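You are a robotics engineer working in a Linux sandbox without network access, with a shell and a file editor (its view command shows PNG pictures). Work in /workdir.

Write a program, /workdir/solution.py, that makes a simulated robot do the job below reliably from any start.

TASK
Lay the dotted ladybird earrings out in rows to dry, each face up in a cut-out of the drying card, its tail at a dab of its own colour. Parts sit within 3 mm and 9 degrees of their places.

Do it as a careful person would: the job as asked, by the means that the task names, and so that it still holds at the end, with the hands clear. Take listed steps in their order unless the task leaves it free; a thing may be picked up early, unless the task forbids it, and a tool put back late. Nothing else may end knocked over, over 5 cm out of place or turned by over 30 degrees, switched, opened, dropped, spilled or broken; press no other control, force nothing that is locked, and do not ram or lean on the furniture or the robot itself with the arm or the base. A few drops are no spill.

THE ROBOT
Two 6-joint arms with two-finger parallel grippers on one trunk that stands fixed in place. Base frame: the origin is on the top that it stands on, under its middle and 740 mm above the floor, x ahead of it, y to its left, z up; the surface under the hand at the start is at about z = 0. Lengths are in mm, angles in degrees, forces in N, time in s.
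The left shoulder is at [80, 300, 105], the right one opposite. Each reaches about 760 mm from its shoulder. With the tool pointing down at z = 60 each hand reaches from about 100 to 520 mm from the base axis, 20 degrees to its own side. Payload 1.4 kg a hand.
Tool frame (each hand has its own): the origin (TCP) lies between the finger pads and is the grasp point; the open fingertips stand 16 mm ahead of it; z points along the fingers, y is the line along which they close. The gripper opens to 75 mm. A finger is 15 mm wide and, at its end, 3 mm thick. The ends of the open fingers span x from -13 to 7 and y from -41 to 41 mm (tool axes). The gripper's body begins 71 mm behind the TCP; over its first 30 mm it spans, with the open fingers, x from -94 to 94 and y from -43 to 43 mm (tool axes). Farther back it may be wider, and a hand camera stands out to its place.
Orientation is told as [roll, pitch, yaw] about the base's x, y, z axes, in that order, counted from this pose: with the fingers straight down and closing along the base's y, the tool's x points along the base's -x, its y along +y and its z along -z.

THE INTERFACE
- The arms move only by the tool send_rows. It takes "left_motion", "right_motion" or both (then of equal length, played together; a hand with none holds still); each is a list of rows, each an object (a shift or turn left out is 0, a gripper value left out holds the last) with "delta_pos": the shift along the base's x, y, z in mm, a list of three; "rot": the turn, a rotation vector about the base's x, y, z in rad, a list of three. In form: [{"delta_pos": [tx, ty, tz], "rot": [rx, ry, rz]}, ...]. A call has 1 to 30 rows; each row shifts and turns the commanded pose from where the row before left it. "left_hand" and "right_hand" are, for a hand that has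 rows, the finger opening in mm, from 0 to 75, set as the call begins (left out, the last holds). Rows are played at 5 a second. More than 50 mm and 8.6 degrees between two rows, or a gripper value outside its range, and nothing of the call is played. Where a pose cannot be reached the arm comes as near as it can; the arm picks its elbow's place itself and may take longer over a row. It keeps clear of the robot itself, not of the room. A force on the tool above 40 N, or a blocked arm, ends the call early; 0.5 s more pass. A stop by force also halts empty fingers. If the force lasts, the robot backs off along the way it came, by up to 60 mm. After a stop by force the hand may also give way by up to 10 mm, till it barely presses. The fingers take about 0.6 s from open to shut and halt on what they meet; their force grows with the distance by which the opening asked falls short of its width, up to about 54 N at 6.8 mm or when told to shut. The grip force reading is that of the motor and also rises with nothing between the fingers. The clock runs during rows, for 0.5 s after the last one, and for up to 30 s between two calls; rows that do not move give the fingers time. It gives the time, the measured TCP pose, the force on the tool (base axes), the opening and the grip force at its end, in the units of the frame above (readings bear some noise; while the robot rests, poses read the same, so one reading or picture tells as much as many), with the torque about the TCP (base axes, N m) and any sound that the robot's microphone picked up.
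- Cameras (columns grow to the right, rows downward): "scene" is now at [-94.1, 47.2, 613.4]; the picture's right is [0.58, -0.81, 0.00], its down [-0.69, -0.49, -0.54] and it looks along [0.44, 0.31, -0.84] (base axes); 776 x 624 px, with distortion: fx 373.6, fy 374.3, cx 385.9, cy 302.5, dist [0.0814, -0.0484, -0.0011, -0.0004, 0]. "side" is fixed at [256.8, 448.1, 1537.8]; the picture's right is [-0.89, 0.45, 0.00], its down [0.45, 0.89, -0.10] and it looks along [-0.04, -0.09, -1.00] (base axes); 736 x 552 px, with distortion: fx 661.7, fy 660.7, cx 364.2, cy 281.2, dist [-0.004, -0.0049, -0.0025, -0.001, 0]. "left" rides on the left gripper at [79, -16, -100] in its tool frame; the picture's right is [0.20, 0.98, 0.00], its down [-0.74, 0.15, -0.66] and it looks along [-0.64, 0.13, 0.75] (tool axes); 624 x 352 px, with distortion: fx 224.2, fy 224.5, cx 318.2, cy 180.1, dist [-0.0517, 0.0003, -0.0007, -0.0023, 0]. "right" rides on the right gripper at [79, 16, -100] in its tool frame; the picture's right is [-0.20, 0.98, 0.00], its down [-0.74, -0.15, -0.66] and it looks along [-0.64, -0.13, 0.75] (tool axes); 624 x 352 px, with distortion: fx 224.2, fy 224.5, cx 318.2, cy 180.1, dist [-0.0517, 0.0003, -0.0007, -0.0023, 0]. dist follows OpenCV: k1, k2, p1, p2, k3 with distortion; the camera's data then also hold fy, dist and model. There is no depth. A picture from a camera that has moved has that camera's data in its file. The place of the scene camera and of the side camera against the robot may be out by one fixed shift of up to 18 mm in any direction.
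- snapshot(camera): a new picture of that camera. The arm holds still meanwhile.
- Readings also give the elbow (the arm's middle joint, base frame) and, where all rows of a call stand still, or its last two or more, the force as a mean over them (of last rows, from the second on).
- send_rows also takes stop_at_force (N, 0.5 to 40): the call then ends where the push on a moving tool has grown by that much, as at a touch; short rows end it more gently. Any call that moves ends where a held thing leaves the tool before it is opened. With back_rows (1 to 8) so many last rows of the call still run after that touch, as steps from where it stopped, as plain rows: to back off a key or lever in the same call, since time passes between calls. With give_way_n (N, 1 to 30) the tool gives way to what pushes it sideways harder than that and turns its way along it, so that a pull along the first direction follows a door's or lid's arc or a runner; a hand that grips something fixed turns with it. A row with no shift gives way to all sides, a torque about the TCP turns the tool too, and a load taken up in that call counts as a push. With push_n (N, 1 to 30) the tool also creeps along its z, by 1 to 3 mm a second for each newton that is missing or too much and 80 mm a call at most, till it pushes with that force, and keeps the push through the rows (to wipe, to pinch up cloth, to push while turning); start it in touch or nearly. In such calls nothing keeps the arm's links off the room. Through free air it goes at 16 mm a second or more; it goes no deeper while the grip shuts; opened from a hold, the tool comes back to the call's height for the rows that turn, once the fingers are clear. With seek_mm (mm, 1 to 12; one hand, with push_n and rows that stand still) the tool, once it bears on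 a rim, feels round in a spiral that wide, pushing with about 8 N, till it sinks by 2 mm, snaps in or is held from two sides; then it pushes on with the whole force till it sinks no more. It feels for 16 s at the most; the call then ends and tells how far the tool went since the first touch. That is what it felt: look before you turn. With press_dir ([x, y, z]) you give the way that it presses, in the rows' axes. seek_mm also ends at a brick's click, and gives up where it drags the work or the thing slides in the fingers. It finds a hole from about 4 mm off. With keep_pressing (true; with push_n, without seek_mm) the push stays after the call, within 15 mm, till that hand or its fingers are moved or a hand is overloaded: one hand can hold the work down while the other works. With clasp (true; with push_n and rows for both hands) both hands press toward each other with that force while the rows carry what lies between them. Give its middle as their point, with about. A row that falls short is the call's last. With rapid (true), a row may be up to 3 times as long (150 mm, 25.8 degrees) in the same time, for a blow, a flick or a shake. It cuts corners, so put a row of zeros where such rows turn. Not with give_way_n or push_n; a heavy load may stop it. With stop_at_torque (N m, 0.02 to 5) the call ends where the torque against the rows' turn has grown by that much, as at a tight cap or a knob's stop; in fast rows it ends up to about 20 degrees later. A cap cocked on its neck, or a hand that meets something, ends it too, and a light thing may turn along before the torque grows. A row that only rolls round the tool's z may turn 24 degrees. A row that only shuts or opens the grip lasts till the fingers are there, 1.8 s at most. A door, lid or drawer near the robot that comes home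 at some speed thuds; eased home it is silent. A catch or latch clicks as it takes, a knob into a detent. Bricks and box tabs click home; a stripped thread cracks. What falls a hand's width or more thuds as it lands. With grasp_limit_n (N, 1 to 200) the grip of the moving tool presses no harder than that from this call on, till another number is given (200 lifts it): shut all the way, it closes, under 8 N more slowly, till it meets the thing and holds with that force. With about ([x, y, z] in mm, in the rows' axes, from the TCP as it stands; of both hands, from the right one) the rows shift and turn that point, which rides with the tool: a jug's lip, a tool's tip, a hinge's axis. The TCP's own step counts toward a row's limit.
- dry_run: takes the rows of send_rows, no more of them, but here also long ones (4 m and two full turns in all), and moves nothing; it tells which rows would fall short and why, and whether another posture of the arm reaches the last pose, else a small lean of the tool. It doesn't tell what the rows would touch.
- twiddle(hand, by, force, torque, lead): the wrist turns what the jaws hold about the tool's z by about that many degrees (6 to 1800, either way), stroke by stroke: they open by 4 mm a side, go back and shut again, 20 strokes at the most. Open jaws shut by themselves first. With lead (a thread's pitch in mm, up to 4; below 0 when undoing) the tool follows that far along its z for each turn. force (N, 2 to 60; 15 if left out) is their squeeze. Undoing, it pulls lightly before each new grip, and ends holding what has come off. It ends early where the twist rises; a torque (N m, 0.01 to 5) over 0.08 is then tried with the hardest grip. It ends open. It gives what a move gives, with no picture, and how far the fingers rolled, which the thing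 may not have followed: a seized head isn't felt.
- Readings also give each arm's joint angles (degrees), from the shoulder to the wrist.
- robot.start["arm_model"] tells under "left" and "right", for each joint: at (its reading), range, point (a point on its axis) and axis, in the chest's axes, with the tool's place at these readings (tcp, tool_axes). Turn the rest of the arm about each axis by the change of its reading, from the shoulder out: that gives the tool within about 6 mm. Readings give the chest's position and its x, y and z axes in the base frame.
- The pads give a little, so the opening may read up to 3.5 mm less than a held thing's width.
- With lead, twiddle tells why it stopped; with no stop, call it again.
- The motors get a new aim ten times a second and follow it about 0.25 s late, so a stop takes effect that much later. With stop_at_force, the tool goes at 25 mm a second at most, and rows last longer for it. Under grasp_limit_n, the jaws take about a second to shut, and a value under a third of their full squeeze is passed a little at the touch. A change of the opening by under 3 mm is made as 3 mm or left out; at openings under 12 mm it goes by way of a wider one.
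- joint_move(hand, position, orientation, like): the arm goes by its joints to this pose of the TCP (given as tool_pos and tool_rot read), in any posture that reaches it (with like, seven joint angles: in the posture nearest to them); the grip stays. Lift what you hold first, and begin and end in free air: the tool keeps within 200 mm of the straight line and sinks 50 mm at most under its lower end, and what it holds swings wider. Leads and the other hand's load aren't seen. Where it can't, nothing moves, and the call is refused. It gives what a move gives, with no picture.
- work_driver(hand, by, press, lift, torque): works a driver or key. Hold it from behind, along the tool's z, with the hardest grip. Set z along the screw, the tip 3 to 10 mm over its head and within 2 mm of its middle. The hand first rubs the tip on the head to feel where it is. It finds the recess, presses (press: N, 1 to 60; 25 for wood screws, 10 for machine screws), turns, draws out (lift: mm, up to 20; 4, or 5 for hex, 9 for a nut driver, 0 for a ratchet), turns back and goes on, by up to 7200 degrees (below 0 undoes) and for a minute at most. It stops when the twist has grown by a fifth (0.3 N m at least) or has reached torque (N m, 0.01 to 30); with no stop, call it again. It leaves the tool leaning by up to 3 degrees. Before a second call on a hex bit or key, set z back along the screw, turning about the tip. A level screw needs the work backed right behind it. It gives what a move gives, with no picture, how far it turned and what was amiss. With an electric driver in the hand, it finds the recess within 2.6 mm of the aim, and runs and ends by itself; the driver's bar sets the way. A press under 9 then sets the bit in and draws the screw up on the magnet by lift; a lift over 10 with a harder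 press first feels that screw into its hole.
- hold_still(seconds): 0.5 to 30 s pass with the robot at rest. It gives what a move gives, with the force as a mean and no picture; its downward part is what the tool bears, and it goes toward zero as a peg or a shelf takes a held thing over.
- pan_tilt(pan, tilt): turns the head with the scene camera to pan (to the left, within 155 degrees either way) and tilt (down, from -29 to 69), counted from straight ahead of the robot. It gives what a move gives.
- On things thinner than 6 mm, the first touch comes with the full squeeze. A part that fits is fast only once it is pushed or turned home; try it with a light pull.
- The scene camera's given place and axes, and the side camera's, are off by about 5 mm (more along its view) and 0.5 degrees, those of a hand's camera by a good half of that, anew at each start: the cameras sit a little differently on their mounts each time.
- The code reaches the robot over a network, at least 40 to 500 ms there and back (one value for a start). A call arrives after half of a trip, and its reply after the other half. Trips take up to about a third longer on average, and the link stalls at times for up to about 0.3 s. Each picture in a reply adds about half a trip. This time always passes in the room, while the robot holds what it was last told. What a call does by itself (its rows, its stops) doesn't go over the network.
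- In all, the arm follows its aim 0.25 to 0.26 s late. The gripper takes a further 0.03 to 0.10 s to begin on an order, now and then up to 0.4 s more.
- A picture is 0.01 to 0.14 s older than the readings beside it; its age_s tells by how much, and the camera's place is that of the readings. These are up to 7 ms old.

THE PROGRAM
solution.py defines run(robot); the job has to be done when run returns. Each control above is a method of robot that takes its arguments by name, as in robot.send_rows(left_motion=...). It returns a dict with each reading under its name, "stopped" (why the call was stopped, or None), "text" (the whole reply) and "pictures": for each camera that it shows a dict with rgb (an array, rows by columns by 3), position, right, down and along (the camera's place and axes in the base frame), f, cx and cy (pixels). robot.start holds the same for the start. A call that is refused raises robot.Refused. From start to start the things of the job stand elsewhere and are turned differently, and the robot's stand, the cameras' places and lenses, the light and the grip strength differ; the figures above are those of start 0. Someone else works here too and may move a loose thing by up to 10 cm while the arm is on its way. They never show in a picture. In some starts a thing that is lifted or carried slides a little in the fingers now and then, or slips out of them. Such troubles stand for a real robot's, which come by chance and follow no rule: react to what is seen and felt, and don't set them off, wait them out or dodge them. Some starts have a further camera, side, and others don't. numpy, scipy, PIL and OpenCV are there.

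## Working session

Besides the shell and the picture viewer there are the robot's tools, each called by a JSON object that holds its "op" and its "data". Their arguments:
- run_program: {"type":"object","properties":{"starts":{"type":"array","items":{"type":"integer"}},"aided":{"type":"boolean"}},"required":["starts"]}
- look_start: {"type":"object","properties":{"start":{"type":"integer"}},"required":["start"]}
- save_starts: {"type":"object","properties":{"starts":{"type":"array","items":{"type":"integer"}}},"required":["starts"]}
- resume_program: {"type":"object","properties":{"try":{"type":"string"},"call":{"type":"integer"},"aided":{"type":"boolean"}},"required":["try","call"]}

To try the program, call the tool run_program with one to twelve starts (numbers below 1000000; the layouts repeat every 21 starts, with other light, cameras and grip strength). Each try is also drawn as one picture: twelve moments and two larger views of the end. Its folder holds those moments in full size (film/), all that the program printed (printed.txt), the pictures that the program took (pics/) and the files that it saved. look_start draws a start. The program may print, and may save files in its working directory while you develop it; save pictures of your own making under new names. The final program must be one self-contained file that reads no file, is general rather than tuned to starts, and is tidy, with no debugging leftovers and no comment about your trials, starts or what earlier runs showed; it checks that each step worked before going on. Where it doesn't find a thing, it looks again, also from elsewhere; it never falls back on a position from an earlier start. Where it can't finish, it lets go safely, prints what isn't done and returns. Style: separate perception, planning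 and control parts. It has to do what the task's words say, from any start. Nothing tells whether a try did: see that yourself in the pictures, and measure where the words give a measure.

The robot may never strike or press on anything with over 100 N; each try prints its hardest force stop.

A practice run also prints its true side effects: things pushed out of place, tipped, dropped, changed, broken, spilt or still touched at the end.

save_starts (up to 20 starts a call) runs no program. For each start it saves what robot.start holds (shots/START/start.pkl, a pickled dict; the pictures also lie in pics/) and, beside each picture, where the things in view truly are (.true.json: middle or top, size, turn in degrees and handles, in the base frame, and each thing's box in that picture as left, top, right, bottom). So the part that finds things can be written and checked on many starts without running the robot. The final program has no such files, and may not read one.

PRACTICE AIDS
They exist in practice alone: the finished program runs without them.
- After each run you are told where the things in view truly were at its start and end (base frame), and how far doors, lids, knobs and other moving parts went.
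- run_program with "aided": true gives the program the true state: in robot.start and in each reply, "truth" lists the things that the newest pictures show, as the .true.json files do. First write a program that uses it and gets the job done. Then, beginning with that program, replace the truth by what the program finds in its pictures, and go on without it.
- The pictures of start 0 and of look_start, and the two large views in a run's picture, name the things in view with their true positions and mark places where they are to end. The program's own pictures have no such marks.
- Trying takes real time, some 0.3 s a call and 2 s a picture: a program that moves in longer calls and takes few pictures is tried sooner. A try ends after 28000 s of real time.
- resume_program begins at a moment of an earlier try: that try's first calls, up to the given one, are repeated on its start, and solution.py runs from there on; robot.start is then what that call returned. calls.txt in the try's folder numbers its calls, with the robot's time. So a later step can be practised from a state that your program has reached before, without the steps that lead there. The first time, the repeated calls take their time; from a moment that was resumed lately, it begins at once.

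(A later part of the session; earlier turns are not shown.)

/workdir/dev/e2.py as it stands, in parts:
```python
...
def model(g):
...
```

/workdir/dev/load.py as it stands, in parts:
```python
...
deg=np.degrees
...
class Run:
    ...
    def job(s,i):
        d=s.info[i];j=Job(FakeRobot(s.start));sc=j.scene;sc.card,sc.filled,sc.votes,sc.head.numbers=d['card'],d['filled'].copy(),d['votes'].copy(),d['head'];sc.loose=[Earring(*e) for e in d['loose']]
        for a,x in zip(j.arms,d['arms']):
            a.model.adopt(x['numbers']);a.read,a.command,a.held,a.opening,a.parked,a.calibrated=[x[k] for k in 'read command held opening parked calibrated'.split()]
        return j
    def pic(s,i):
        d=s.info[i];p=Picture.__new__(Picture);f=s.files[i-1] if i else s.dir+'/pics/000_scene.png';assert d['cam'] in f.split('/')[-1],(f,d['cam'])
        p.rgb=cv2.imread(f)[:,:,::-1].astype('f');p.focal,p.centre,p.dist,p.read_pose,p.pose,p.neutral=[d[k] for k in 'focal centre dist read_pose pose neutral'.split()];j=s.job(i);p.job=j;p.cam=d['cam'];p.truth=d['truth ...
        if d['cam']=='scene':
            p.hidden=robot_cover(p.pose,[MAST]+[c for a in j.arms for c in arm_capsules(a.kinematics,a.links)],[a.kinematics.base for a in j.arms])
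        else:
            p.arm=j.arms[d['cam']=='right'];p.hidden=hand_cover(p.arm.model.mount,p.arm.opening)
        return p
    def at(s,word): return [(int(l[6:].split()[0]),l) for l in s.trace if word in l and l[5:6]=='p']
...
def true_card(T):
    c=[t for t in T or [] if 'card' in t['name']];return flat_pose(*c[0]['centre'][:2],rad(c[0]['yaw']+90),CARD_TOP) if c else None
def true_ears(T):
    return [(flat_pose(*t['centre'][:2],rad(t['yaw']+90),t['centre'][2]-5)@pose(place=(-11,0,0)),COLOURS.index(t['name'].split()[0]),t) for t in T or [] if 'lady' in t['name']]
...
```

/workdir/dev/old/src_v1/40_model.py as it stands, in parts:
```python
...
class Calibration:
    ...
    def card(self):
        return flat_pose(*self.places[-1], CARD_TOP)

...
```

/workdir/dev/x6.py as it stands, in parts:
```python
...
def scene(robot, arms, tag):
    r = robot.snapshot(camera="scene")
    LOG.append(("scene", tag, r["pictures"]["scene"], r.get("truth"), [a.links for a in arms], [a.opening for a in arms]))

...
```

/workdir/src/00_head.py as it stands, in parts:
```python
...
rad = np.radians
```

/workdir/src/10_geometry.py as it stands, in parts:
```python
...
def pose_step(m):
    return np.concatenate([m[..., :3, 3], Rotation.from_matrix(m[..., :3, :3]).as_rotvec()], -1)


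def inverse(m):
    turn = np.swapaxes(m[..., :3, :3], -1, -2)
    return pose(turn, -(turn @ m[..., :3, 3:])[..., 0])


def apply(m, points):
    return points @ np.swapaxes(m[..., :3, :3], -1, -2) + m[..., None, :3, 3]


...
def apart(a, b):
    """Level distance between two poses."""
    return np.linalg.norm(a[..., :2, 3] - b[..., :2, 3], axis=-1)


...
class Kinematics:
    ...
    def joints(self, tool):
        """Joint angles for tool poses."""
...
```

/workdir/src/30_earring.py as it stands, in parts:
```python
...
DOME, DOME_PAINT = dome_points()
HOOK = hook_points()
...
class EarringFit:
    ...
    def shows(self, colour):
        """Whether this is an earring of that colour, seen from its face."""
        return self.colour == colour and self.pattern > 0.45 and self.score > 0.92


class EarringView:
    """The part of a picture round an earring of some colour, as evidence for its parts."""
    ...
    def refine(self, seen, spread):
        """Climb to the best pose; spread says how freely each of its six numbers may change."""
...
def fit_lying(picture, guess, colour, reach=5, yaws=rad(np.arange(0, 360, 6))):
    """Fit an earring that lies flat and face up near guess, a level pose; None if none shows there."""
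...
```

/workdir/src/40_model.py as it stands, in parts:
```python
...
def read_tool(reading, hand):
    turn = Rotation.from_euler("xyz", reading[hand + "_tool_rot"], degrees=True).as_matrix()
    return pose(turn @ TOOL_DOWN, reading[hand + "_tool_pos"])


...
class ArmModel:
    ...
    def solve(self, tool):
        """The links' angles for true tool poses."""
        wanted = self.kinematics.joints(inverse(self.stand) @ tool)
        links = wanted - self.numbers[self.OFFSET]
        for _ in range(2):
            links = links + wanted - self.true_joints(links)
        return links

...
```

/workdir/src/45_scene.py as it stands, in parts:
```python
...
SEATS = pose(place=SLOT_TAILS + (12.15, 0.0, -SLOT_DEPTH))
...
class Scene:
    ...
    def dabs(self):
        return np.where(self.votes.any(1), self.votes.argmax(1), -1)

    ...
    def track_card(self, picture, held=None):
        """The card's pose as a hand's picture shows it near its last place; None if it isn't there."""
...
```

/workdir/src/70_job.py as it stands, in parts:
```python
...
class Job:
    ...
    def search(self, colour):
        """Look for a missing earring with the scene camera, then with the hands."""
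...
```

View /workdir/dev/a.png

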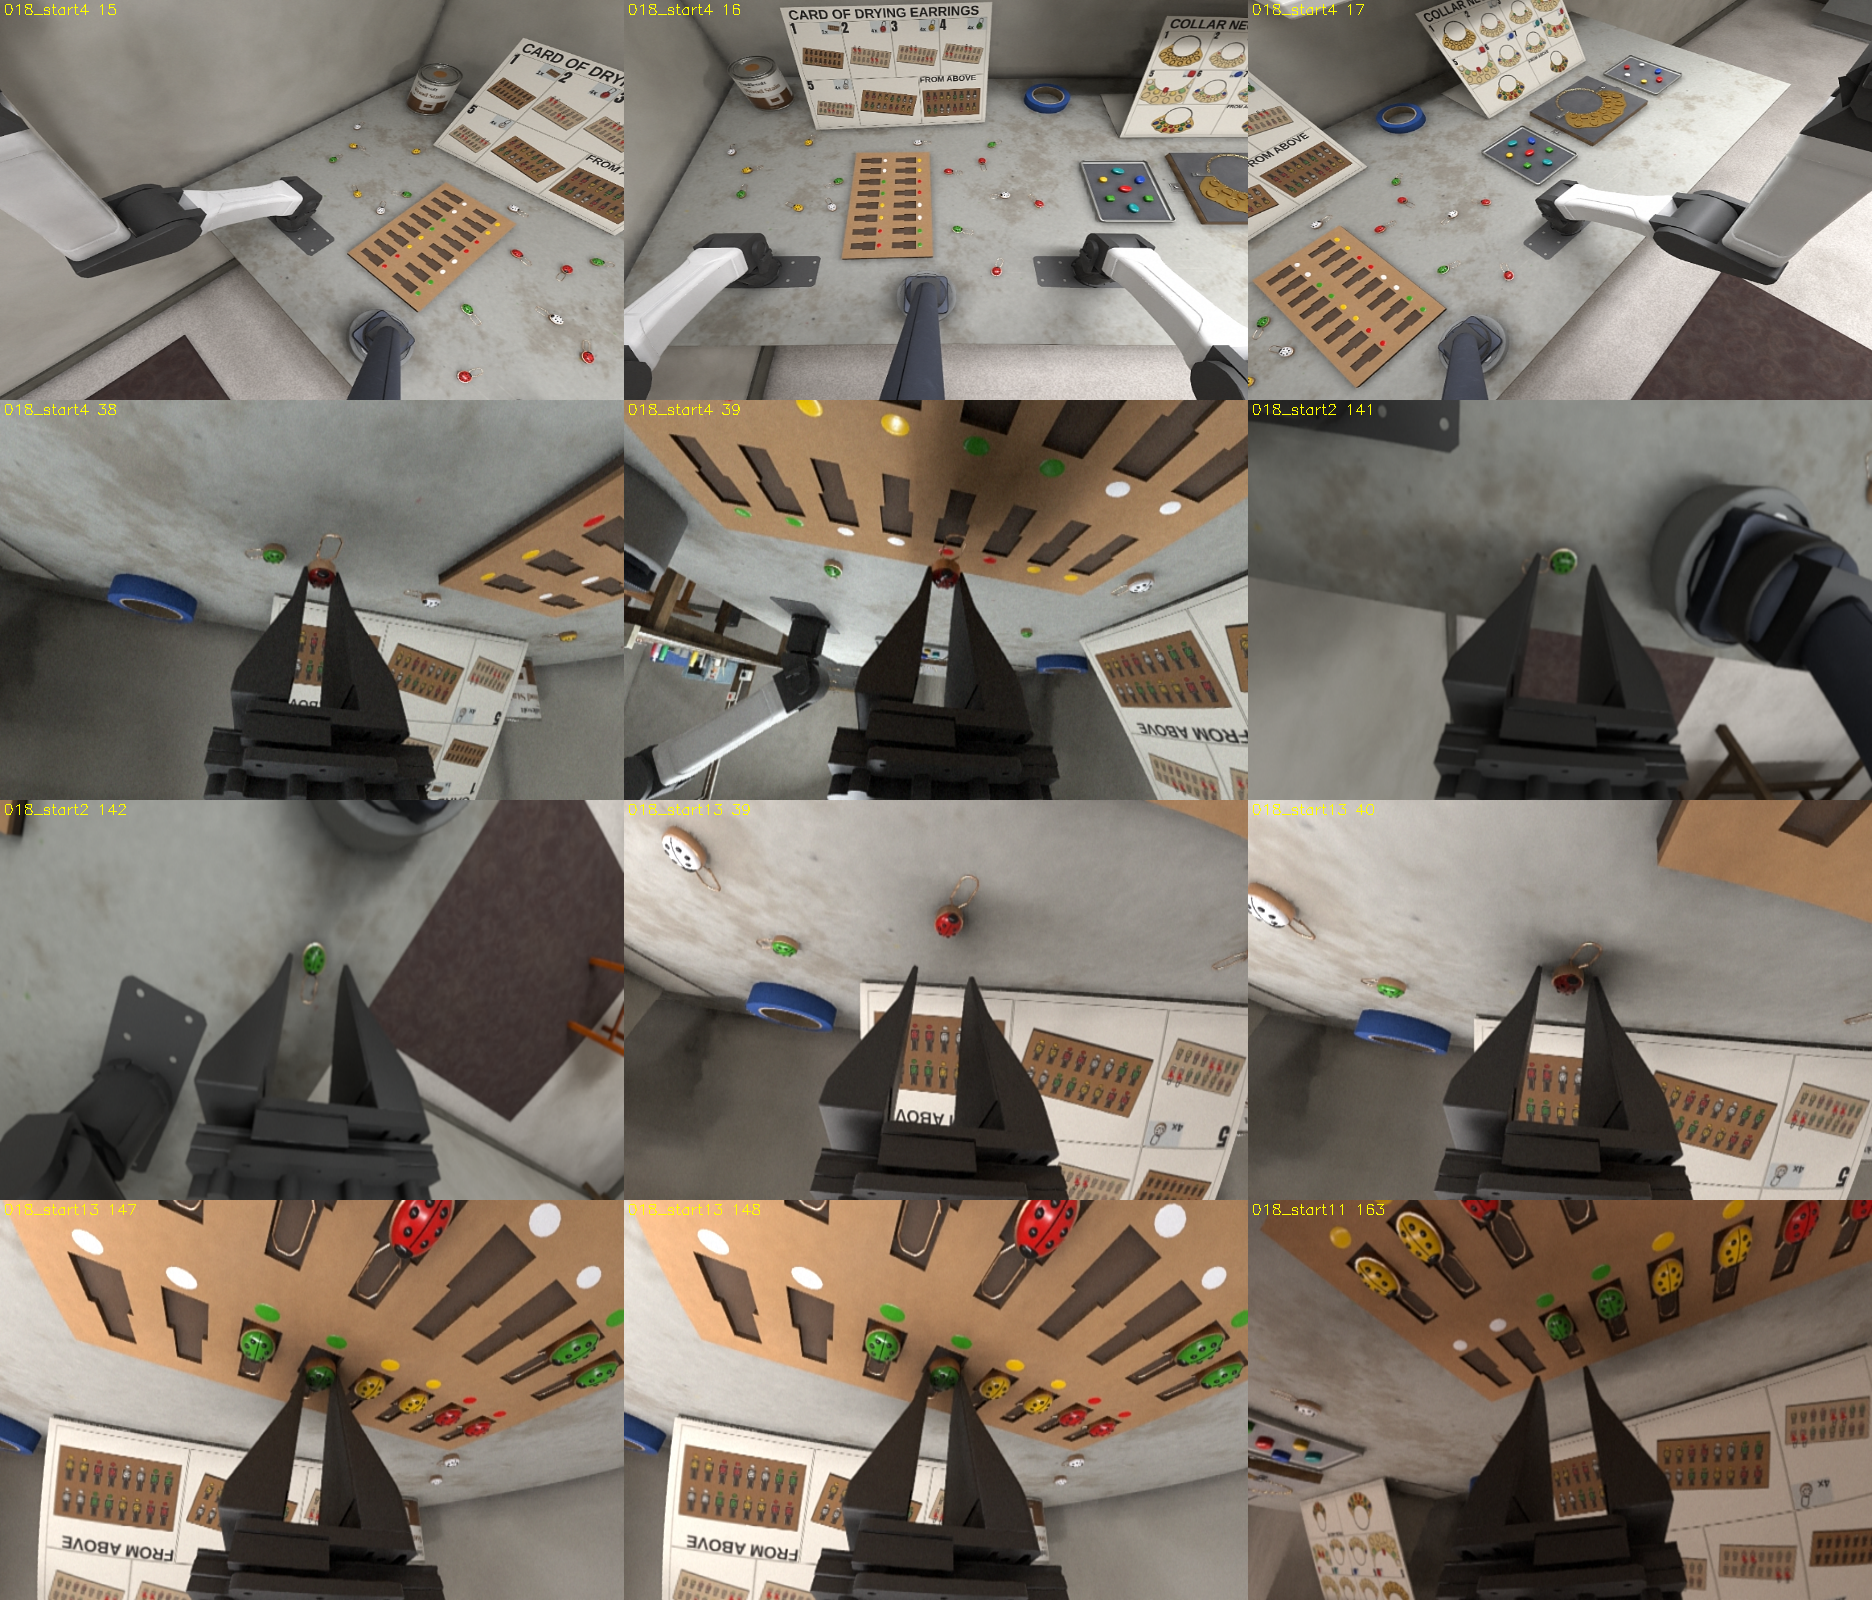

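```bash
cd /workdir; cat > dev/s4.py <<'EOF'
exec(open('/workdir/dev/load.py').read())
for r,l in (('018_start4',(38,39)),('018_start13',(146,147,148))):
    R=Run(r)
    for i in l:
        p=R.pic(i);a=p.arm;s=inverse(a.model.mount)@a.held;c=[e for e in p.job.scene.loose if e.handled][0].colour
        for c in (0,2):
            f=EarringView(p,s,c).refine(s,(3,1,0,0,0,rad(8)))
            if f.colour==c:print(r,i,f.colour,'%.2f %.2f'%(f.pattern,f.score),pose_step(inverse(s)@f.seen)*[1,1,1,57,57,57],'cos %.2f'%(inverse(s)[2,3]/np.linalg.norm(s[:3,3])))
R=Run('018_start2');a=R.job(142).arms[0]
for l in R.log:
    if l[0]=='move' and 444<=l[1]<=449:
        rd=a.kinematics.joints(read_tool(l[2],'left'));print(l[1],deg(rd),deg(l[3][0]),l[2]['left_tool_pos'],l[2]['left_ft_force'])
print(deg(a.kinematics.low),deg(a.kinematics.high),a.kinematics.base)
R=Run('018_start4');print([t for t in R.info[352]['truth'] if t['centre'][2]>13.5],[t for t in R.info[346]['truth'] if t['centre'][2]>13.5])
EOF
python3 dev/s4.py; grep -A12 "p 9[0-9] .* seat" runs/018_start4/trace.txt | cut -c1-200|head -6
cat > dev/s5.py <<'EOF'
import os;os.environ['OMP_NUM_THREADS']=os.environ['OPENBLAS_NUM_THREADS']='1'
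exec(open('/workdir/dev/load.py').read());cv2.setNumThreads(1)
from multiprocessing import Pool
import re
def do(r):
    R=Run(r);out=[];g=None;gr={}
    for l in R.trace:
        m=re.search(r'T\[(\w+) g\((.*?)\).*slot (\d+)',l)
        if m: gr[int(m[3])]=m[1][0]+m[2]
    seats=[i for i,_ in R.at('is_seated')];z={}
    for i in sorted(set(seats)):
        p=R.pic(i);sc=p.job.scene;card=sc.track_card(p)
        if card is None: continue
        tc=true_card(p.truth)
        for s in range(16):
            seat=card@SEATS[s];seen=inverse(p.pose)@seat;eye=inverse(seen)[:3,3]
            if np.linalg.norm(eye)>230 or eye[2]/np.linalg.norm(eye)<.45 or not p.shows(apply(seen,np.vstack([DOME[::20],HOOK[-4:]])),6).all(): continue
            f=fit_lying(p,seat,sc.dabs[s],4,rad(np.arange(-10,11,5)))
            if f is None: continue
            t=[e[2] for e in true_ears(p.truth) if tc is not None and apart(e[0],tc@SEATS[s])<6]
            if t and t[0]['centre'][2]>17: continue
            out.append((r,s,i,eye,pose_step(inverse(seen)@f.seen)[[0,1,5]],t[0]['centre'][2] if t else 0,t[0]['tilt'] if t else -1,gr.get(s),p.cam))
    return out
with Pool(2) as P: res=sum(P.map(do,sys.argv[1:]),[])
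pickle.dump(res,open('/workdir/dev/seatviews.pkl','wb'))
EOF
time python3 dev/s5.py 018_start{2,3,4,5,8,11,13,16}
```

```text
018_start4 38 0 0.81 1.43 [ 0.27 -0.45  0.    0.    0.    0.35] cos 0.47
018_start13 146 2 0.75 1.31 [ 0.33  0.08  0.   -0.   -0.   -0.53] cos 0.60
018_start13 147 2 0.75 1.30 [ 0.33  0.02  0.   -0.   -0.   -1.23] cos 0.60
445 [-146.64  -18.28  148.27   39.95  -20.42  105.6 ] [-147.42  -21.97  142.33   48.17  -20.02  104.95] [-63.8, 101.2, 34.7] [3.2, -0.3, 1.4]
446 [-147.88  -18.37  148.29   37.61  -20.48  104.24] [-147.24  -18.14  147.88   38.91  -20.03  104.84] [-74.2, 99.6, 37.1] [-0.1, -1.5, -0.3]
447 [-147.74  -18.35  148.21   38.78  -21.    104.29] [-147.94  -18.37  148.45   38.15  -20.65  104.38] [-69.7, 100.3, 37.2] [-0.1, 0.2, 0.5]
448 [-147.66  -17.43  148.1    38.53  -20.9   104.33] [-148.03  -18.46  148.42   38.32  -20.84  104.34] [-69.9, 100.1, 34.6] [-0.6, 0.3, 0.3]
449 [-147.8   -21.97  142.08   48.7   -20.93  104.34] [-147.66  -17.43  148.1    38.53  -20.9   104.33] [-69.4, 101.0, 71.1] [3.1, 0.3, 0.2]
[-173.  -88.    2.  -88.  -88. -118.] [148. 118. 175.  88.  88. 118.] [ 60. 300. 105.]
[{'name': 'yellow ladybird earring', 'centre': [223.0, 128.0, 15.0], 'size': [18.0, 44.0, 10.0], 'yaw': 1.0, 'tilt': 4, 'foot_top_z': [8.0, 22.0]}, {'name': 'yellow ladybird earring', 'centre': [187.0, 126.0, 15.0], 'size': [18.0, 44.0, 10.0], 'yaw': 0.0, 'tilt': 4, 'foot_top_z': [8.0, 22.0]}] [{'name': 'yellow ladybird earring', 'centre': [223.0, 128.0, 15.0], 'size': [18.0, 44.0, 10.0], 'yaw': 1.0, 'tilt': 4, 'foot_top_z': [8.0, 22.0]}, {'name': 'yellow ladybird earring', 'centre': [187.0, 126.0, 15.0], 'size': [18.0, 44.0, 10.0], 'yaw': 0.0, 'tilt': 4, 'foot_top_z': [8.0, 22.0]}]
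 306 p 90   475s   seat left yellow(215 275 0 62°) h1 2
 316 p 94   484s    settle 2 [ 0.61 -0.77  1.85 -0.05  0.03  0.28] [ 0.21  0.28  0.63  0.57  0.02 -0.62]
 319 p 95   488s    is_seated -> True 0.1s
 319 p 95   488s   inspect yellow(332 412 0 0°) h0
 322 p 96   492s    find_earring -> True yellow(329 410 0 -58°)c h0 0.2s
 322 p 96   492s   transfer -> T[left g(180,0,-10) cost 1.6 slot 3 spot False] 0.1s
real	0m52.316s
user	1m29.447s
sys	0m6.127s
```

```bash
cd /workdir; cat > dev/s6.py <<'EOF'
exec(open('/workdir/dev/load.py').read())
V=pickle.load(open('/workdir/dev/seatviews.pkl','rb'));G={}
for v in V:G.setdefault(v[:2],[]).append(v)
rows=[]
for k,vs in G.items():
    E=np.array([v[3] for v in vs]);M=np.array([v[4] for v in vs]);sl=-E[:,:2]/E[:,2:]
    A=np.vstack([np.c_[np.ones(len(E)),0*sl[:,0],sl[:,0]],np.c_[0*sl[:,0],np.ones(len(E)),sl[:,1]]]);b=np.r_[M[:,0],M[:,1]]
    w=np.tile(E[:,2]/np.linalg.norm(E,axis=1)*150/np.linalg.norm(E,axis=1),2)/.3
    H=(A.T*w**2)@A+np.diag([.1,.1,.1]);x=np.linalg.solve(H,(A.T*w**2)@b);sd=np.sqrt(np.diag(np.linalg.inv(H)))
    rows.append((k,len(vs),x,sd[2],np.std(A@x-b),deg(np.median(M[:,2])),max(v[5] for v in vs),max(v[6] for v in vs),vs[0][7],M[0,:2]))
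for r in rows:
    if r[0][0].endswith('t4') or r[6]>13 or r[7]>0 or abs(r[2][2])>.8:print(r[0][0][4:],r[0][1],r[1],r[2],'sd %.2f res %.2f yaw %.1f'%r[3:6],*r[6:])
for run in sorted({r[0][0] for r in rows}):
  for h in 'lr':
    for e in('0,','180'):
        x=np.array([r[2] for r in rows if r[0][0]==run and r[8] and r[8][0]==h and r[8][1:].startswith(e)])
        if len(x):print(run,h,e,len(x),x.mean(0),x.std(0))
EOF
python3 dev/s6.py
```

```text
start4 0 7 [0.81 0.14 0.39] sd 0.38 res 0.07 yaw -0.8 13.0 0 l180,0,0 [0.52 0.17]
start4 1 8 [ 0.63 -0.34  0.27] sd 0.36 res 0.10 yaw 0.0 13.0 0 l180,-26,0 [ 0.49 -0.28]
start4 12 10 [1.13 0.48 0.35] sd 0.25 res 0.12 yaw 0.3 13.0 0 l180,0,0 [0.86 0.47]
start4 13 8 [-0.6   0.13  0.33] sd 0.29 res 0.11 yaw -0.5 13.0 0 r0,-13,0 [-0.37 -0.04]
start4 2 7 [0.57 0.21 0.96] sd 0.30 res 0.09 yaw 0.0 15.0 4 l180,0,0 [-0.12  0.22]
start4 3 8 [1.14 0.28 1.  ] sd 0.28 res 0.12 yaw 0.4 15.0 4 l180,0,-10 [0.25 0.32]
start4 14 5 [0.55 0.12 0.39] sd 0.68 res 0.03 yaw 0.6 13.0 0 l180,0,0 [0.3  0.08]
start4 5 6 [-1.17 -0.12 -0.03] sd 0.34 res 0.06 yaw -1.4 13.0 0 l0,-13,0 [-1.14 -0.22]
start4 8 6 [1.09 0.17 0.14] sd 0.34 res 0.10 yaw -1.5 13.0 0 l180,0,0 [0.91 0.23]
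start4 4 6 [-0.11  0.71  0.03] sd 0.32 res 0.07 yaw -0.5 13.0 0 l0,-13,10 [-0.01  0.66]
start4 9 6 [-0.9   0.98  0.09] sd 0.33 res 0.11 yaw -0.4 13.0 0 r0,-13,10 [-1.03  1.04]
start4 10 5 [-0.99  0.16 -0.09] sd 0.38 res 0.19 yaw -0.3 13.0 0 r0,0,0 [-0.83  0.34]
start4 11 5 [ 0.69  0.41 -0.63] sd 0.56 res 0.07 yaw 0.0 13.0 0 l180,0,0 [0.89 0.55]
start4 6 3 [-1.21  0.53 -0.13] sd 0.49 res 0.07 yaw -1.8 13.0 0 l0,-26,0 [-1.25  0.54]
start4 7 3 [ 0.33 -0.09 -0.45] sd 1.11 res 0.09 yaw -0.4 13.0 0 l180,0,0 [ 0.46 -0.  ]
018_start11 l 0, 12 [-0.38  0.28  0.16] [0.52 0.54 0.25]
018_start11 l 180 1 [ 0.35  1.33 -0.44] [0. 0. 0.]
018_start11 r 0, 2 [-0.45  0.35 -0.23] [0.37 0.06 0.21]
018_start11 r 180 1 [ 0.07 -0.35 -0.04] [0. 0. 0.]
018_start13 l 0, 15 [-0.64 -0.14  0.12] [0.45 0.21 0.16]
018_start13 l 180 1 [ 0.64 -0.06  0.1 ] [0. 0. 0.]
018_start16 l 0, 4 [-0.87 -0.01  0.22] [0.6  0.45 0.08]
018_start16 l 180 3 [0.09 0.25 0.14] [0.42 0.46 0.04]
018_start16 r 0, 9 [-0.51  0.18  0.1 ] [0.37 0.46 0.18]
018_start2 l 0, 6 [-0.43 -0.1   0.16] [0.26 0.24 0.1 ]
018_start2 l 180 2 [0.21 0.19 0.21] [0.17 0.04 0.02]
018_start2 r 0, 7 [-0.71  0.25  0.06] [0.42 0.23 0.11]
018_start2 r 180 1 [0.69 0.32 0.14] [0. 0. 0.]
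018_start3 l 0, 10 [-0.74 -0.15  0.21] [0.53 0.32 0.26]
018_start3 l 180 2 [0.1  0.11 0.18] [0.18 0.07 0.18]
018_start3 r 0, 2 [-0.63  0.11 -0.19] [0.24 0.13 0.09]
018_start4 l 0, 3 [-0.83  0.37 -0.04] [0.51 0.36 0.07]
018_start4 l 180 9 [0.77 0.15 0.27] [0.27 0.23 0.52]
018_start4 r 0, 3 [-0.83  0.43  0.11] [0.17 0.39 0.17]
018_start5 l 0, 7 [-0.82  0.04  0.21] [0.35 0.66 0.16]
018_start5 l 180 4 [ 0.59 -0.01 -0.03] [0.22 0.31 0.15]
018_start5 r 0, 2 [-0.8   0.03  0.05] [0.18 0.23 0.04]
018_start5 r 180 3 [0.23 0.21 0.  ] [0.23 0.06 0.18]
018_start8 l 0, 8 [-0.47  0.34  0.17] [0.42 0.51 0.13]
018_start8 r 0, 1 [0.05 0.23 0.33] [0. 0. 0.]
018_start8 r 180 7 [0.24 0.03 0.11] [0.17 0.38 0.13]
```

```bash
cd /workdir; ls; wc -l src/*; cat src/00_head.py src/10_geometry.py src/15_hand.py
```

```text
__pycache__
dev
pics
runs
shots
solution.py
src
start0
   17 src/00_head.py
  285 src/10_geometry.py
   59 src/15_hand.py
  174 src/20_card.py
  189 src/30_earring.py
  138 src/35_room.py
  110 src/40_model.py
  189 src/45_scene.py
  303 src/50_plan.py
  196 src/60_control.py
  357 src/70_job.py
 2017 total
"""Lay the ladybird earrings into the cut-outs of the drying card.

Parts: geometry, perception, planning, control and the job that ties them together.
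Lengths are in mm and angles in radians unless a name says otherwise.
"""
from contextlib import suppress
from copy import copy
from dataclasses import dataclass

import cv2
import numpy as np
from scipy import ndimage
from scipy.optimize import least_squares
from scipy.spatial.distance import cdist
from scipy.spatial.transform import Rotation

rad = np.radians


# ======================================================================================
# Geometry: poses, cameras and the arm's kinematics
# ======================================================================================

def axis_turn(axis, angle):
    """Rotation matrices about coordinate axis 0, 1 or 2; angle may be an array."""
    angle = np.asarray(angle, float)
    i, j = (axis + 1) % 3, (axis + 2) % 3
    m = np.zeros(angle.shape + (3, 3))
    m[..., axis, axis] = 1.0
    m[..., i, i] = m[..., j, j] = np.cos(angle)
    m[..., j, i] = np.sin(angle)
    m[..., i, j] = -np.sin(angle)
    return m


def pose(turn=np.eye(3), place=(0.0, 0.0, 0.0)):
    """4x4 poses from rotation matrices and positions (both may be batches)."""
    turn, place = np.asarray(turn, float), np.asarray(place, float)
    m = np.zeros(np.broadcast_shapes(turn.shape[:-2], place.shape[:-1]) + (4, 4))
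    m[..., :3, :3], m[..., :3, 3], m[..., 3, 3] = turn, place, 1.0
    return m


def flat_pose(x, y, yaw, z=0.0):
    x, y, yaw, z = np.broadcast_arrays(x, y, yaw, z)
    return pose(axis_turn(2, yaw), np.stack([x, y, z], -1))


def step_pose(step):
    """The pose of a six-vector: shift, then rotation vector."""
    step = np.asarray(step, float)
    return pose(Rotation.from_rotvec(step[..., 3:]).as_matrix(), step[..., :3])


def pose_step(m):
    return np.concatenate([m[..., :3, 3], Rotation.from_matrix(m[..., :3, :3]).as_rotvec()], -1)


def inverse(m):
    turn = np.swapaxes(m[..., :3, :3], -1, -2)
    return pose(turn, -(turn @ m[..., :3, 3:])[..., 0])


def apply(m, points):
    return points @ np.swapaxes(m[..., :3, :3], -1, -2) + m[..., None, :3, 3]


def raised(m, height):
    return pose(place=(0.0, 0.0, height)) @ m


def yaw_of(m):
    return np.arctan2(m[..., 1, 0], m[..., 0, 0])


def tilt_of(m):
    return np.arccos(np.clip(m[..., 2, 2], -1.0, 1.0))


def wrapped(angle):
    return (angle + np.pi) % (2 * np.pi) - np.pi


def apart(a, b):
    """Level distance between two poses."""
    return np.linalg.norm(a[..., :2, 3] - b[..., :2, 3], axis=-1)


def levelled(m, z):
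    return flat_pose(m[0, 3], m[1, 3], yaw_of(m), z)


def to_segment(points, a, b):
    way = b - a
    part = np.clip(((points - a) * way).sum(-1) / (way * way).sum(-1), 0, 1)
    return np.linalg.norm(points - a - part[..., None] * way, axis=-1)


def to_box(points, half):
    """Distance from a box round the origin; negative inside it."""
    out = np.abs(points) - half
    return np.linalg.norm(np.maximum(out, 0), axis=-1) + np.minimum(out.max(-1), 0)


def disk(radius):
    size = 2 * max(1, int(round(radius))) + 1
    return cv2.getStructuringElement(cv2.MORPH_ELLIPSE, (size, size))


class Picture:
    """An image with its lens, the camera pose as read, and the best estimate of that pose.

    neutral is the bare table's colour in it; hidden tells which points of the camera's frame
    lie behind the robot.
    """

    def __init__(self, data):
        self.rgb = np.asarray(data["rgb"], np.float32)
        self.focal = np.array([data["f"], data.get("fy", data["f"])], float)
        self.centre = np.array([data["cx"], data["cy"]], float)
        self.dist = np.array(data.get("dist", np.zeros(5)), float)
        axes = np.array([data["right"], data["down"], data["along"]], float).T
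        self.read_pose = pose(Rotation.from_matrix(axes).as_matrix(), data["position"])
        self.pose = self.read_pose
        self.neutral = np.median(self.rgb.reshape(-1, 3), 0)
        self.hidden = lambda points: np.zeros(points.shape[:-1], bool)

    def pixels(self, points):
        """Pixels of points given in the camera's frame; far outside if they are not in front."""
        depth = np.maximum(points[..., 2], 1e-3)
        x, y = points[..., 0] / depth, points[..., 1] / depth
        k1, k2, p1, p2, k3 = self.dist
        r2 = x * x + y * y
        gain = 1 + r2 * (k1 + r2 * (k2 + r2 * k3))
        uv = np.stack([x * gain + 2 * p1 * x * y + p2 * (r2 + 2 * x * x),
                       y * gain + p1 * (r2 + 2 * y * y) + 2 * p2 * x * y], -1)
        widest = 1.35 * np.linalg.norm(self.centre / self.focal)
        return np.where((r2 < widest ** 2)[..., None], uv * self.focal + self.centre, -1e4)

    def project(self, points):
        return self.pixels(apply(inverse(self.pose), points))

    def inside(self, uv, margin=2):
        size = np.array(self.rgb.shape[1::-1])
        return np.all((uv >= margin) & (uv <= size - 1 - margin), -1)

    def shows(self, points, margin=2):
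        """Which points, given in the camera's frame, are in view."""
        clear = self.inside(self.pixels(points), margin)
        clear[clear] = ~self.hidden(points[clear])
        return clear


def sample(image, uv):
    """Bilinear samples of an image at pixels of any array shape."""
    flat = np.asarray(uv, np.float32).reshape(-1, 2)
    layers = image[None] if image.ndim == 2 else np.moveaxis(image, -1, 0)
    values = [ndimage.map_coordinates(layer, flat.T[::-1], order=1, mode="nearest")
              for layer in layers]
    return np.stack(values, -1).reshape(uv.shape[:-1] + image.shape[2:])


class TopView:
    """Pictures laid on a level plane, white-balanced; each cell comes from the one that faces it best."""

    def __init__(self, pictures, middle, half, scale, z):
        self.scale, self.corner = scale, np.asarray(middle) - half
        rows, columns = np.indices((2 * np.asarray(half)[::-1] / scale).astype(int) + 1)
        self.points = np.dstack([self.corner[0] + scale * columns, self.corner[1] + scale * rows, z + 0 * rows])
        self.rgb = np.ones(rows.shape + (3,), np.float32)
        self.source, facing = np.full(rows.shape, -1), np.zeros(rows.shape)
        for index, picture in enumerate(pictures):
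            points = apply(inverse(picture.pose), self.points)
            cosine = points[..., 2] / np.linalg.norm(points, axis=-1)
            better = cosine > facing
            better[better] = picture.shows(points[better])
            self.rgb[better] = sample(picture.rgb, picture.pixels(points[better])) / picture.neutral
            self.source[better], facing[better] = index, cosine[better]
        self.valid = self.source >= 0

    def blurred(self, image, width):
        """The mean over the valid cells within about width mm."""
        weight = self.valid.astype(np.float32).reshape(self.valid.shape + (1,) * (image.ndim - 2))
        total, weight = (cv2.GaussianBlur(np.float32(layers), (0, 0), width / self.scale).reshape(layers.shape)
                         for layers in (image * weight, weight))
        return total / np.maximum(weight, 1e-3)

    def cells(self, points):
        """Row and column indices of the cells nearest to these points."""
        at = np.rint((np.asarray(points)[..., :2] - self.corner) / self.scale).astype(int)
        return tuple(np.clip(at[..., 1 - k], 0, size - 1) for k, size in enumerate(self.valid.shape))


TOOL_DOWN = np.diag([-1.0, 1.0, -1.0])
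WRIST_TO_TCP = np.array([44.3, 0.0, 166.2])
TIP_DEPTH = 16.0
TIP = np.array([0.0, 0.0, TIP_DEPTH])


class Kinematics:
    """One arm. Its joints: azimuth, shoulder, elbow, wrist pitch, wrist lean, tool roll."""

    SHOULDER, UPPER, FORE, BEND, WRIST = 20.0, 264.0, 252.24, np.arctan2(60.0, 245.0), 74.0

    def __init__(self, start, hand):
        model = start["arm_model"][hand]
        self.base = np.array(model["point"][0][:2] + [round(start["chest position"][2])], float)
        limits = rad(np.array(model["range"], float)[[0, 1, 3, 4, 5, 6]])
        limits[0] = np.sort(limits[0] * np.sign(model["axis"][0][2]))
        limits[4] -= np.pi / 2
        self.low, self.high = limits.T

    def frames(self, q):
        """Poses of upper arm, forearm, wrist link and tool for joint angles q (may be a batch)."""
        q = np.asarray(q, float)

        def link(turn, length=0.0, offset=0.0):
            return pose(turn, (offset, 0.0, length))

        upper = (pose(axis_turn(2, q[..., 0]), self.base)
                 @ link(axis_turn(1, q[..., 1]), offset=self.SHOULDER))
        fore = upper @ link(axis_turn(1, q[..., 2] - self.BEND), self.UPPER)
        wrist = fore @ link(axis_turn(1, q[..., 3] + self.BEND), self.FORE)
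        tool = (wrist @ link(axis_turn(0, q[..., 4]) @ axis_turn(2, q[..., 5]), self.WRIST)
                @ pose(place=WRIST_TO_TCP))
        return upper, fore, wrist, tool

    def tool(self, q):
        return self.frames(q)[3]

    def stance(self, q):
        """Postures as azimuth, the wrist's reach, the fingertips' height, pitch, lean and roll."""
        tool = self.tool(q)
        wrist = tool[..., :3, 3] - tool[..., :3, :3] @ WRIST_TO_TCP - self.base
        return np.stack([q[..., 0], np.hypot(wrist[..., 0], wrist[..., 1]), (tool @ np.r_[TIP, 1])[..., 2],
                         q[..., 1:4].sum(-1), q[..., 4], q[..., 5]], -1)

    def posture(self, stance):
        """Joint angles for stances, elbow up; NaN where one is out of reach."""
        azimuth, reach, height, pitch, lean, roll = np.moveaxis(stance, -1, 0)
        drop = (axis_turn(1, pitch) @ axis_turn(0, lean) @ axis_turn(2, roll) @ (WRIST_TO_TCP + TIP))[..., 2]
        out = reach - self.SHOULDER - self.WRIST * np.sin(pitch)
        up = height - drop - self.base[2] - self.WRIST * np.cos(pitch)
        cosine = (out ** 2 + up ** 2 - self.UPPER ** 2 - self.FORE ** 2) / (2 * self.UPPER * self.FORE)
        bend = np.arccos(np.where(np.abs(cosine) <= 1, cosine, np.nan))
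        shoulder = np.arctan2(out, up) - np.arctan2(self.FORE * np.sin(bend),
                                                    self.UPPER + self.FORE * np.cos(bend))
        elbow = bend + self.BEND
        return np.stack([azimuth, shoulder, elbow, pitch - shoulder - elbow, lean, roll], -1)

    def joints(self, tool):
        """Joint angles for tool poses."""
        wrist = tool[..., :3, 3] - tool[..., :3, :3] @ WRIST_TO_TCP - self.base
        azimuth = np.arctan2(wrist[..., 1], wrist[..., 0])
        m = axis_turn(2, -azimuth) @ tool[..., :3, :3]
        return self.posture(np.stack([
            azimuth, np.hypot(wrist[..., 0], wrist[..., 1]), (tool @ np.r_[TIP, 1])[..., 2],
            np.arctan2(m[..., 0, 2], m[..., 2, 2]) % (2 * np.pi), -np.arcsin(np.clip(m[..., 1, 2], -1, 1)),
            np.arctan2(m[..., 1, 0], m[..., 1, 1])], -1))

    def slack(self, q):
        """The least angle to a joint's end or to a stretched elbow; negative if out of reach."""
        room = np.minimum(q - self.low, self.high - q).min(-1)
        return np.nan_to_num(np.minimum(room, q[..., 2] - self.BEND - rad(12)), nan=-1.0)


# The robot's own bulk. Capsules are (one end, other end, radius), spheres (x, y, z, radius).

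MAST = (np.array([-10.0, 0.0, 0.0]), np.array([-150.0, 0.0, 560.0]), 40.0)
MAST_FOOT = (np.array([-11.0, 0.0, 0.0]), np.array([32.0, 16.0, 44.0]), 30.0)
PLATE_HALF = np.array([45.0, 110.0, 52.0])
SHOULDER_RADIUS, UPPER_RADIUS = 47.0, 43.0
WRIST_SPHERES = np.array([(-65.0, 0, 74, 36), (0, 0, 0, 38), (0, 0, 40, 35)])
FINGERTIP_SPHERES = 8          # so many of the hand's spheres, the first, may rest on the table
FORE_SPHERES = np.array([(-8.0, 0, 0, 55), (-50, 0, 15, 48), (-35, 0, 85, 40), (-22, 0, 145, 38), (-10, 0, 200, 36)])


def hand_spheres(opening, lens):
    """Spheres that fill the hand, in the tool frame; lens is the camera's place there."""
    inner = opening / 2
    wide = max(inner + 30, 45)
    fingers = [(x, side * (inner + out), z, radius)
               for xs, out, z, radius in (((-4, 4), 1.7, 13.5, 2.5), ((-12, 2), 2.5, 2, 4),
                                          ((-22, 2), 4, -12, 6), ((-28, 0), 12, -38, 12))
               for x in xs for side in (-1, 1)]
    slab = [(x, y, -68, 18) for x in (-76, -41, -6) for y in np.linspace(18 - wide, wide - 18, 4)]
    corners = [(-89, y, -55, 5) for y in (-36, 0, 36)]
    motor = [(-44, 0, z, 32) for z in (-105, -135, -170)]
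    camera = [(lens[0] + 6, lens[1], lens[2] - 11, 21), (25, lens[1] / 2, -115, 12), (50, lens[1], -112, 12)]
    return np.array(fingers + corners + slab + motor + camera, float)


def arm_capsules(kinematics, q):
    """Capsules that enclose an arm at these joint angles."""
    upper, fore, wrist, tool = kinematics.frames(q)
    shoulder, elbow, lens = upper[:3, 3], fore[:3, 3], apply(tool, np.array([[85.0, 0, -110]]))[0]
    knuckle = apply(fore, FORE_SPHERES[1:2, :3])[0]
    palm, motor = apply(tool, np.array([[-40.0, 0, -68], -WRIST_TO_TCP]))
    return [(kinematics.base * (1, 1, 0), shoulder, SHOULDER_RADIUS), (shoulder, (shoulder + elbow) / 2, 36.0),
            ((shoulder + 2 * elbow) / 3, elbow, 55.0), (elbow, knuckle, 55.0), (knuckle, wrist[:3, 3], 42.0),
            (wrist[:3, 3], motor, 42.0), (motor, apply(wrist, WRIST_SPHERES[:1, :3])[0], 42.0),
            (motor, palm, 65.0), (palm, tool[:3, 3], 42.0), (palm, lens, 35.0)]


# ======================================================================================
# Perception: the hand in its own camera
# ======================================================================================
# Cross-sections of a finger in the tool frame: z, far x, near x, thickness.

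FINGER = np.array([(-48.0, -34.0, 6.2, 22.5), (-12.0, -27.8, 6.4, 7.3), (TIP_DEPTH, -6.4, 5.85, 2.6)])
FINGER_GAP = 0.35


def finger_section(z):
    return [np.interp(z, FINGER[:, 0], column) for column in FINGER.T[1:]]


def hand_cover(mount, opening, margin=1.0):
    """A test of which points, given in the camera's frame, the hand hides."""
    eye, x = mount[:3, 3], np.linspace(7.0, -35.0, 15)

    def hidden(points):
        way = apply(mount, points) - eye
        part = (x - eye[0]) / np.minimum(way[..., :1], -1e-3)
        y, z = np.abs(eye[1] + part * way[..., 1:2]), eye[2] + part * way[..., 2:]
        far, _, thickness = finger_section(z)
        depth = y - opening / 2 - FINGER_GAP
        finger = (z < TIP_DEPTH + margin) & (x > far - margin) & (depth > -margin) & (depth < thickness + margin)
        body = (z < FINGER[0, 0] + 2) & (y < 65)
        return ((finger | body) & (part < 1)).any(-1)

    return hidden


def finger_outline(opening):
    """Points on the outline of the wide-open fingers, and the way out of the finger at each."""
    z = np.arange(-11.0, 15.1, 1.5)
    far, near, thickness = finger_section(z)
    points, ways = [], []
    for side in (-1, 1):
        inner = side * (opening / 2 + FINGER_GAP)
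        points += [np.c_[far, np.full(len(z), inner), z], np.c_[near, inner + side * thickness, z],
                   np.tile((near[-1], inner + side * thickness[-1] / 2, TIP_DEPTH), (4, 1))]
        ways += [np.tile((0, -side, 0), (len(z), 1)), np.tile((0, side, 0), (len(z), 1)),
                 np.tile((0.7, 0, 0.7), (4, 1))]
    return np.vstack(points), np.vstack(ways)


def find_fingertips(pictures, mount, opening):
    """The middle between the fingertips in the camera's frame, from pictures of unlike backgrounds."""
    image = cv2.GaussianBlur(np.percentile([p.rgb.mean(-1) for p in pictures], 75, 0), (0, 0), 0.6)
    points, ways = finger_outline(opening)
    seen = inverse(mount)
    shifts = np.stack(np.meshgrid(*[np.arange(-6.0, 6.1)] * 3), -1).reshape(-1, 3)
    best = np.zeros(3)
    for step, width in ((1.2, 1.2), (0.3, 0.6), (0.08, 0.6)):
        trials = best + step * shifts
        outer, inner = (sample(image, pictures[0].pixels(apply(seen, points + way) + trials[:, None]))
                        for way in (width * ways, -width * ways))
        best = trials[(outer - inner).sum(1).argmax()]
    return apply(seen, TIP[None])[0] + best
```

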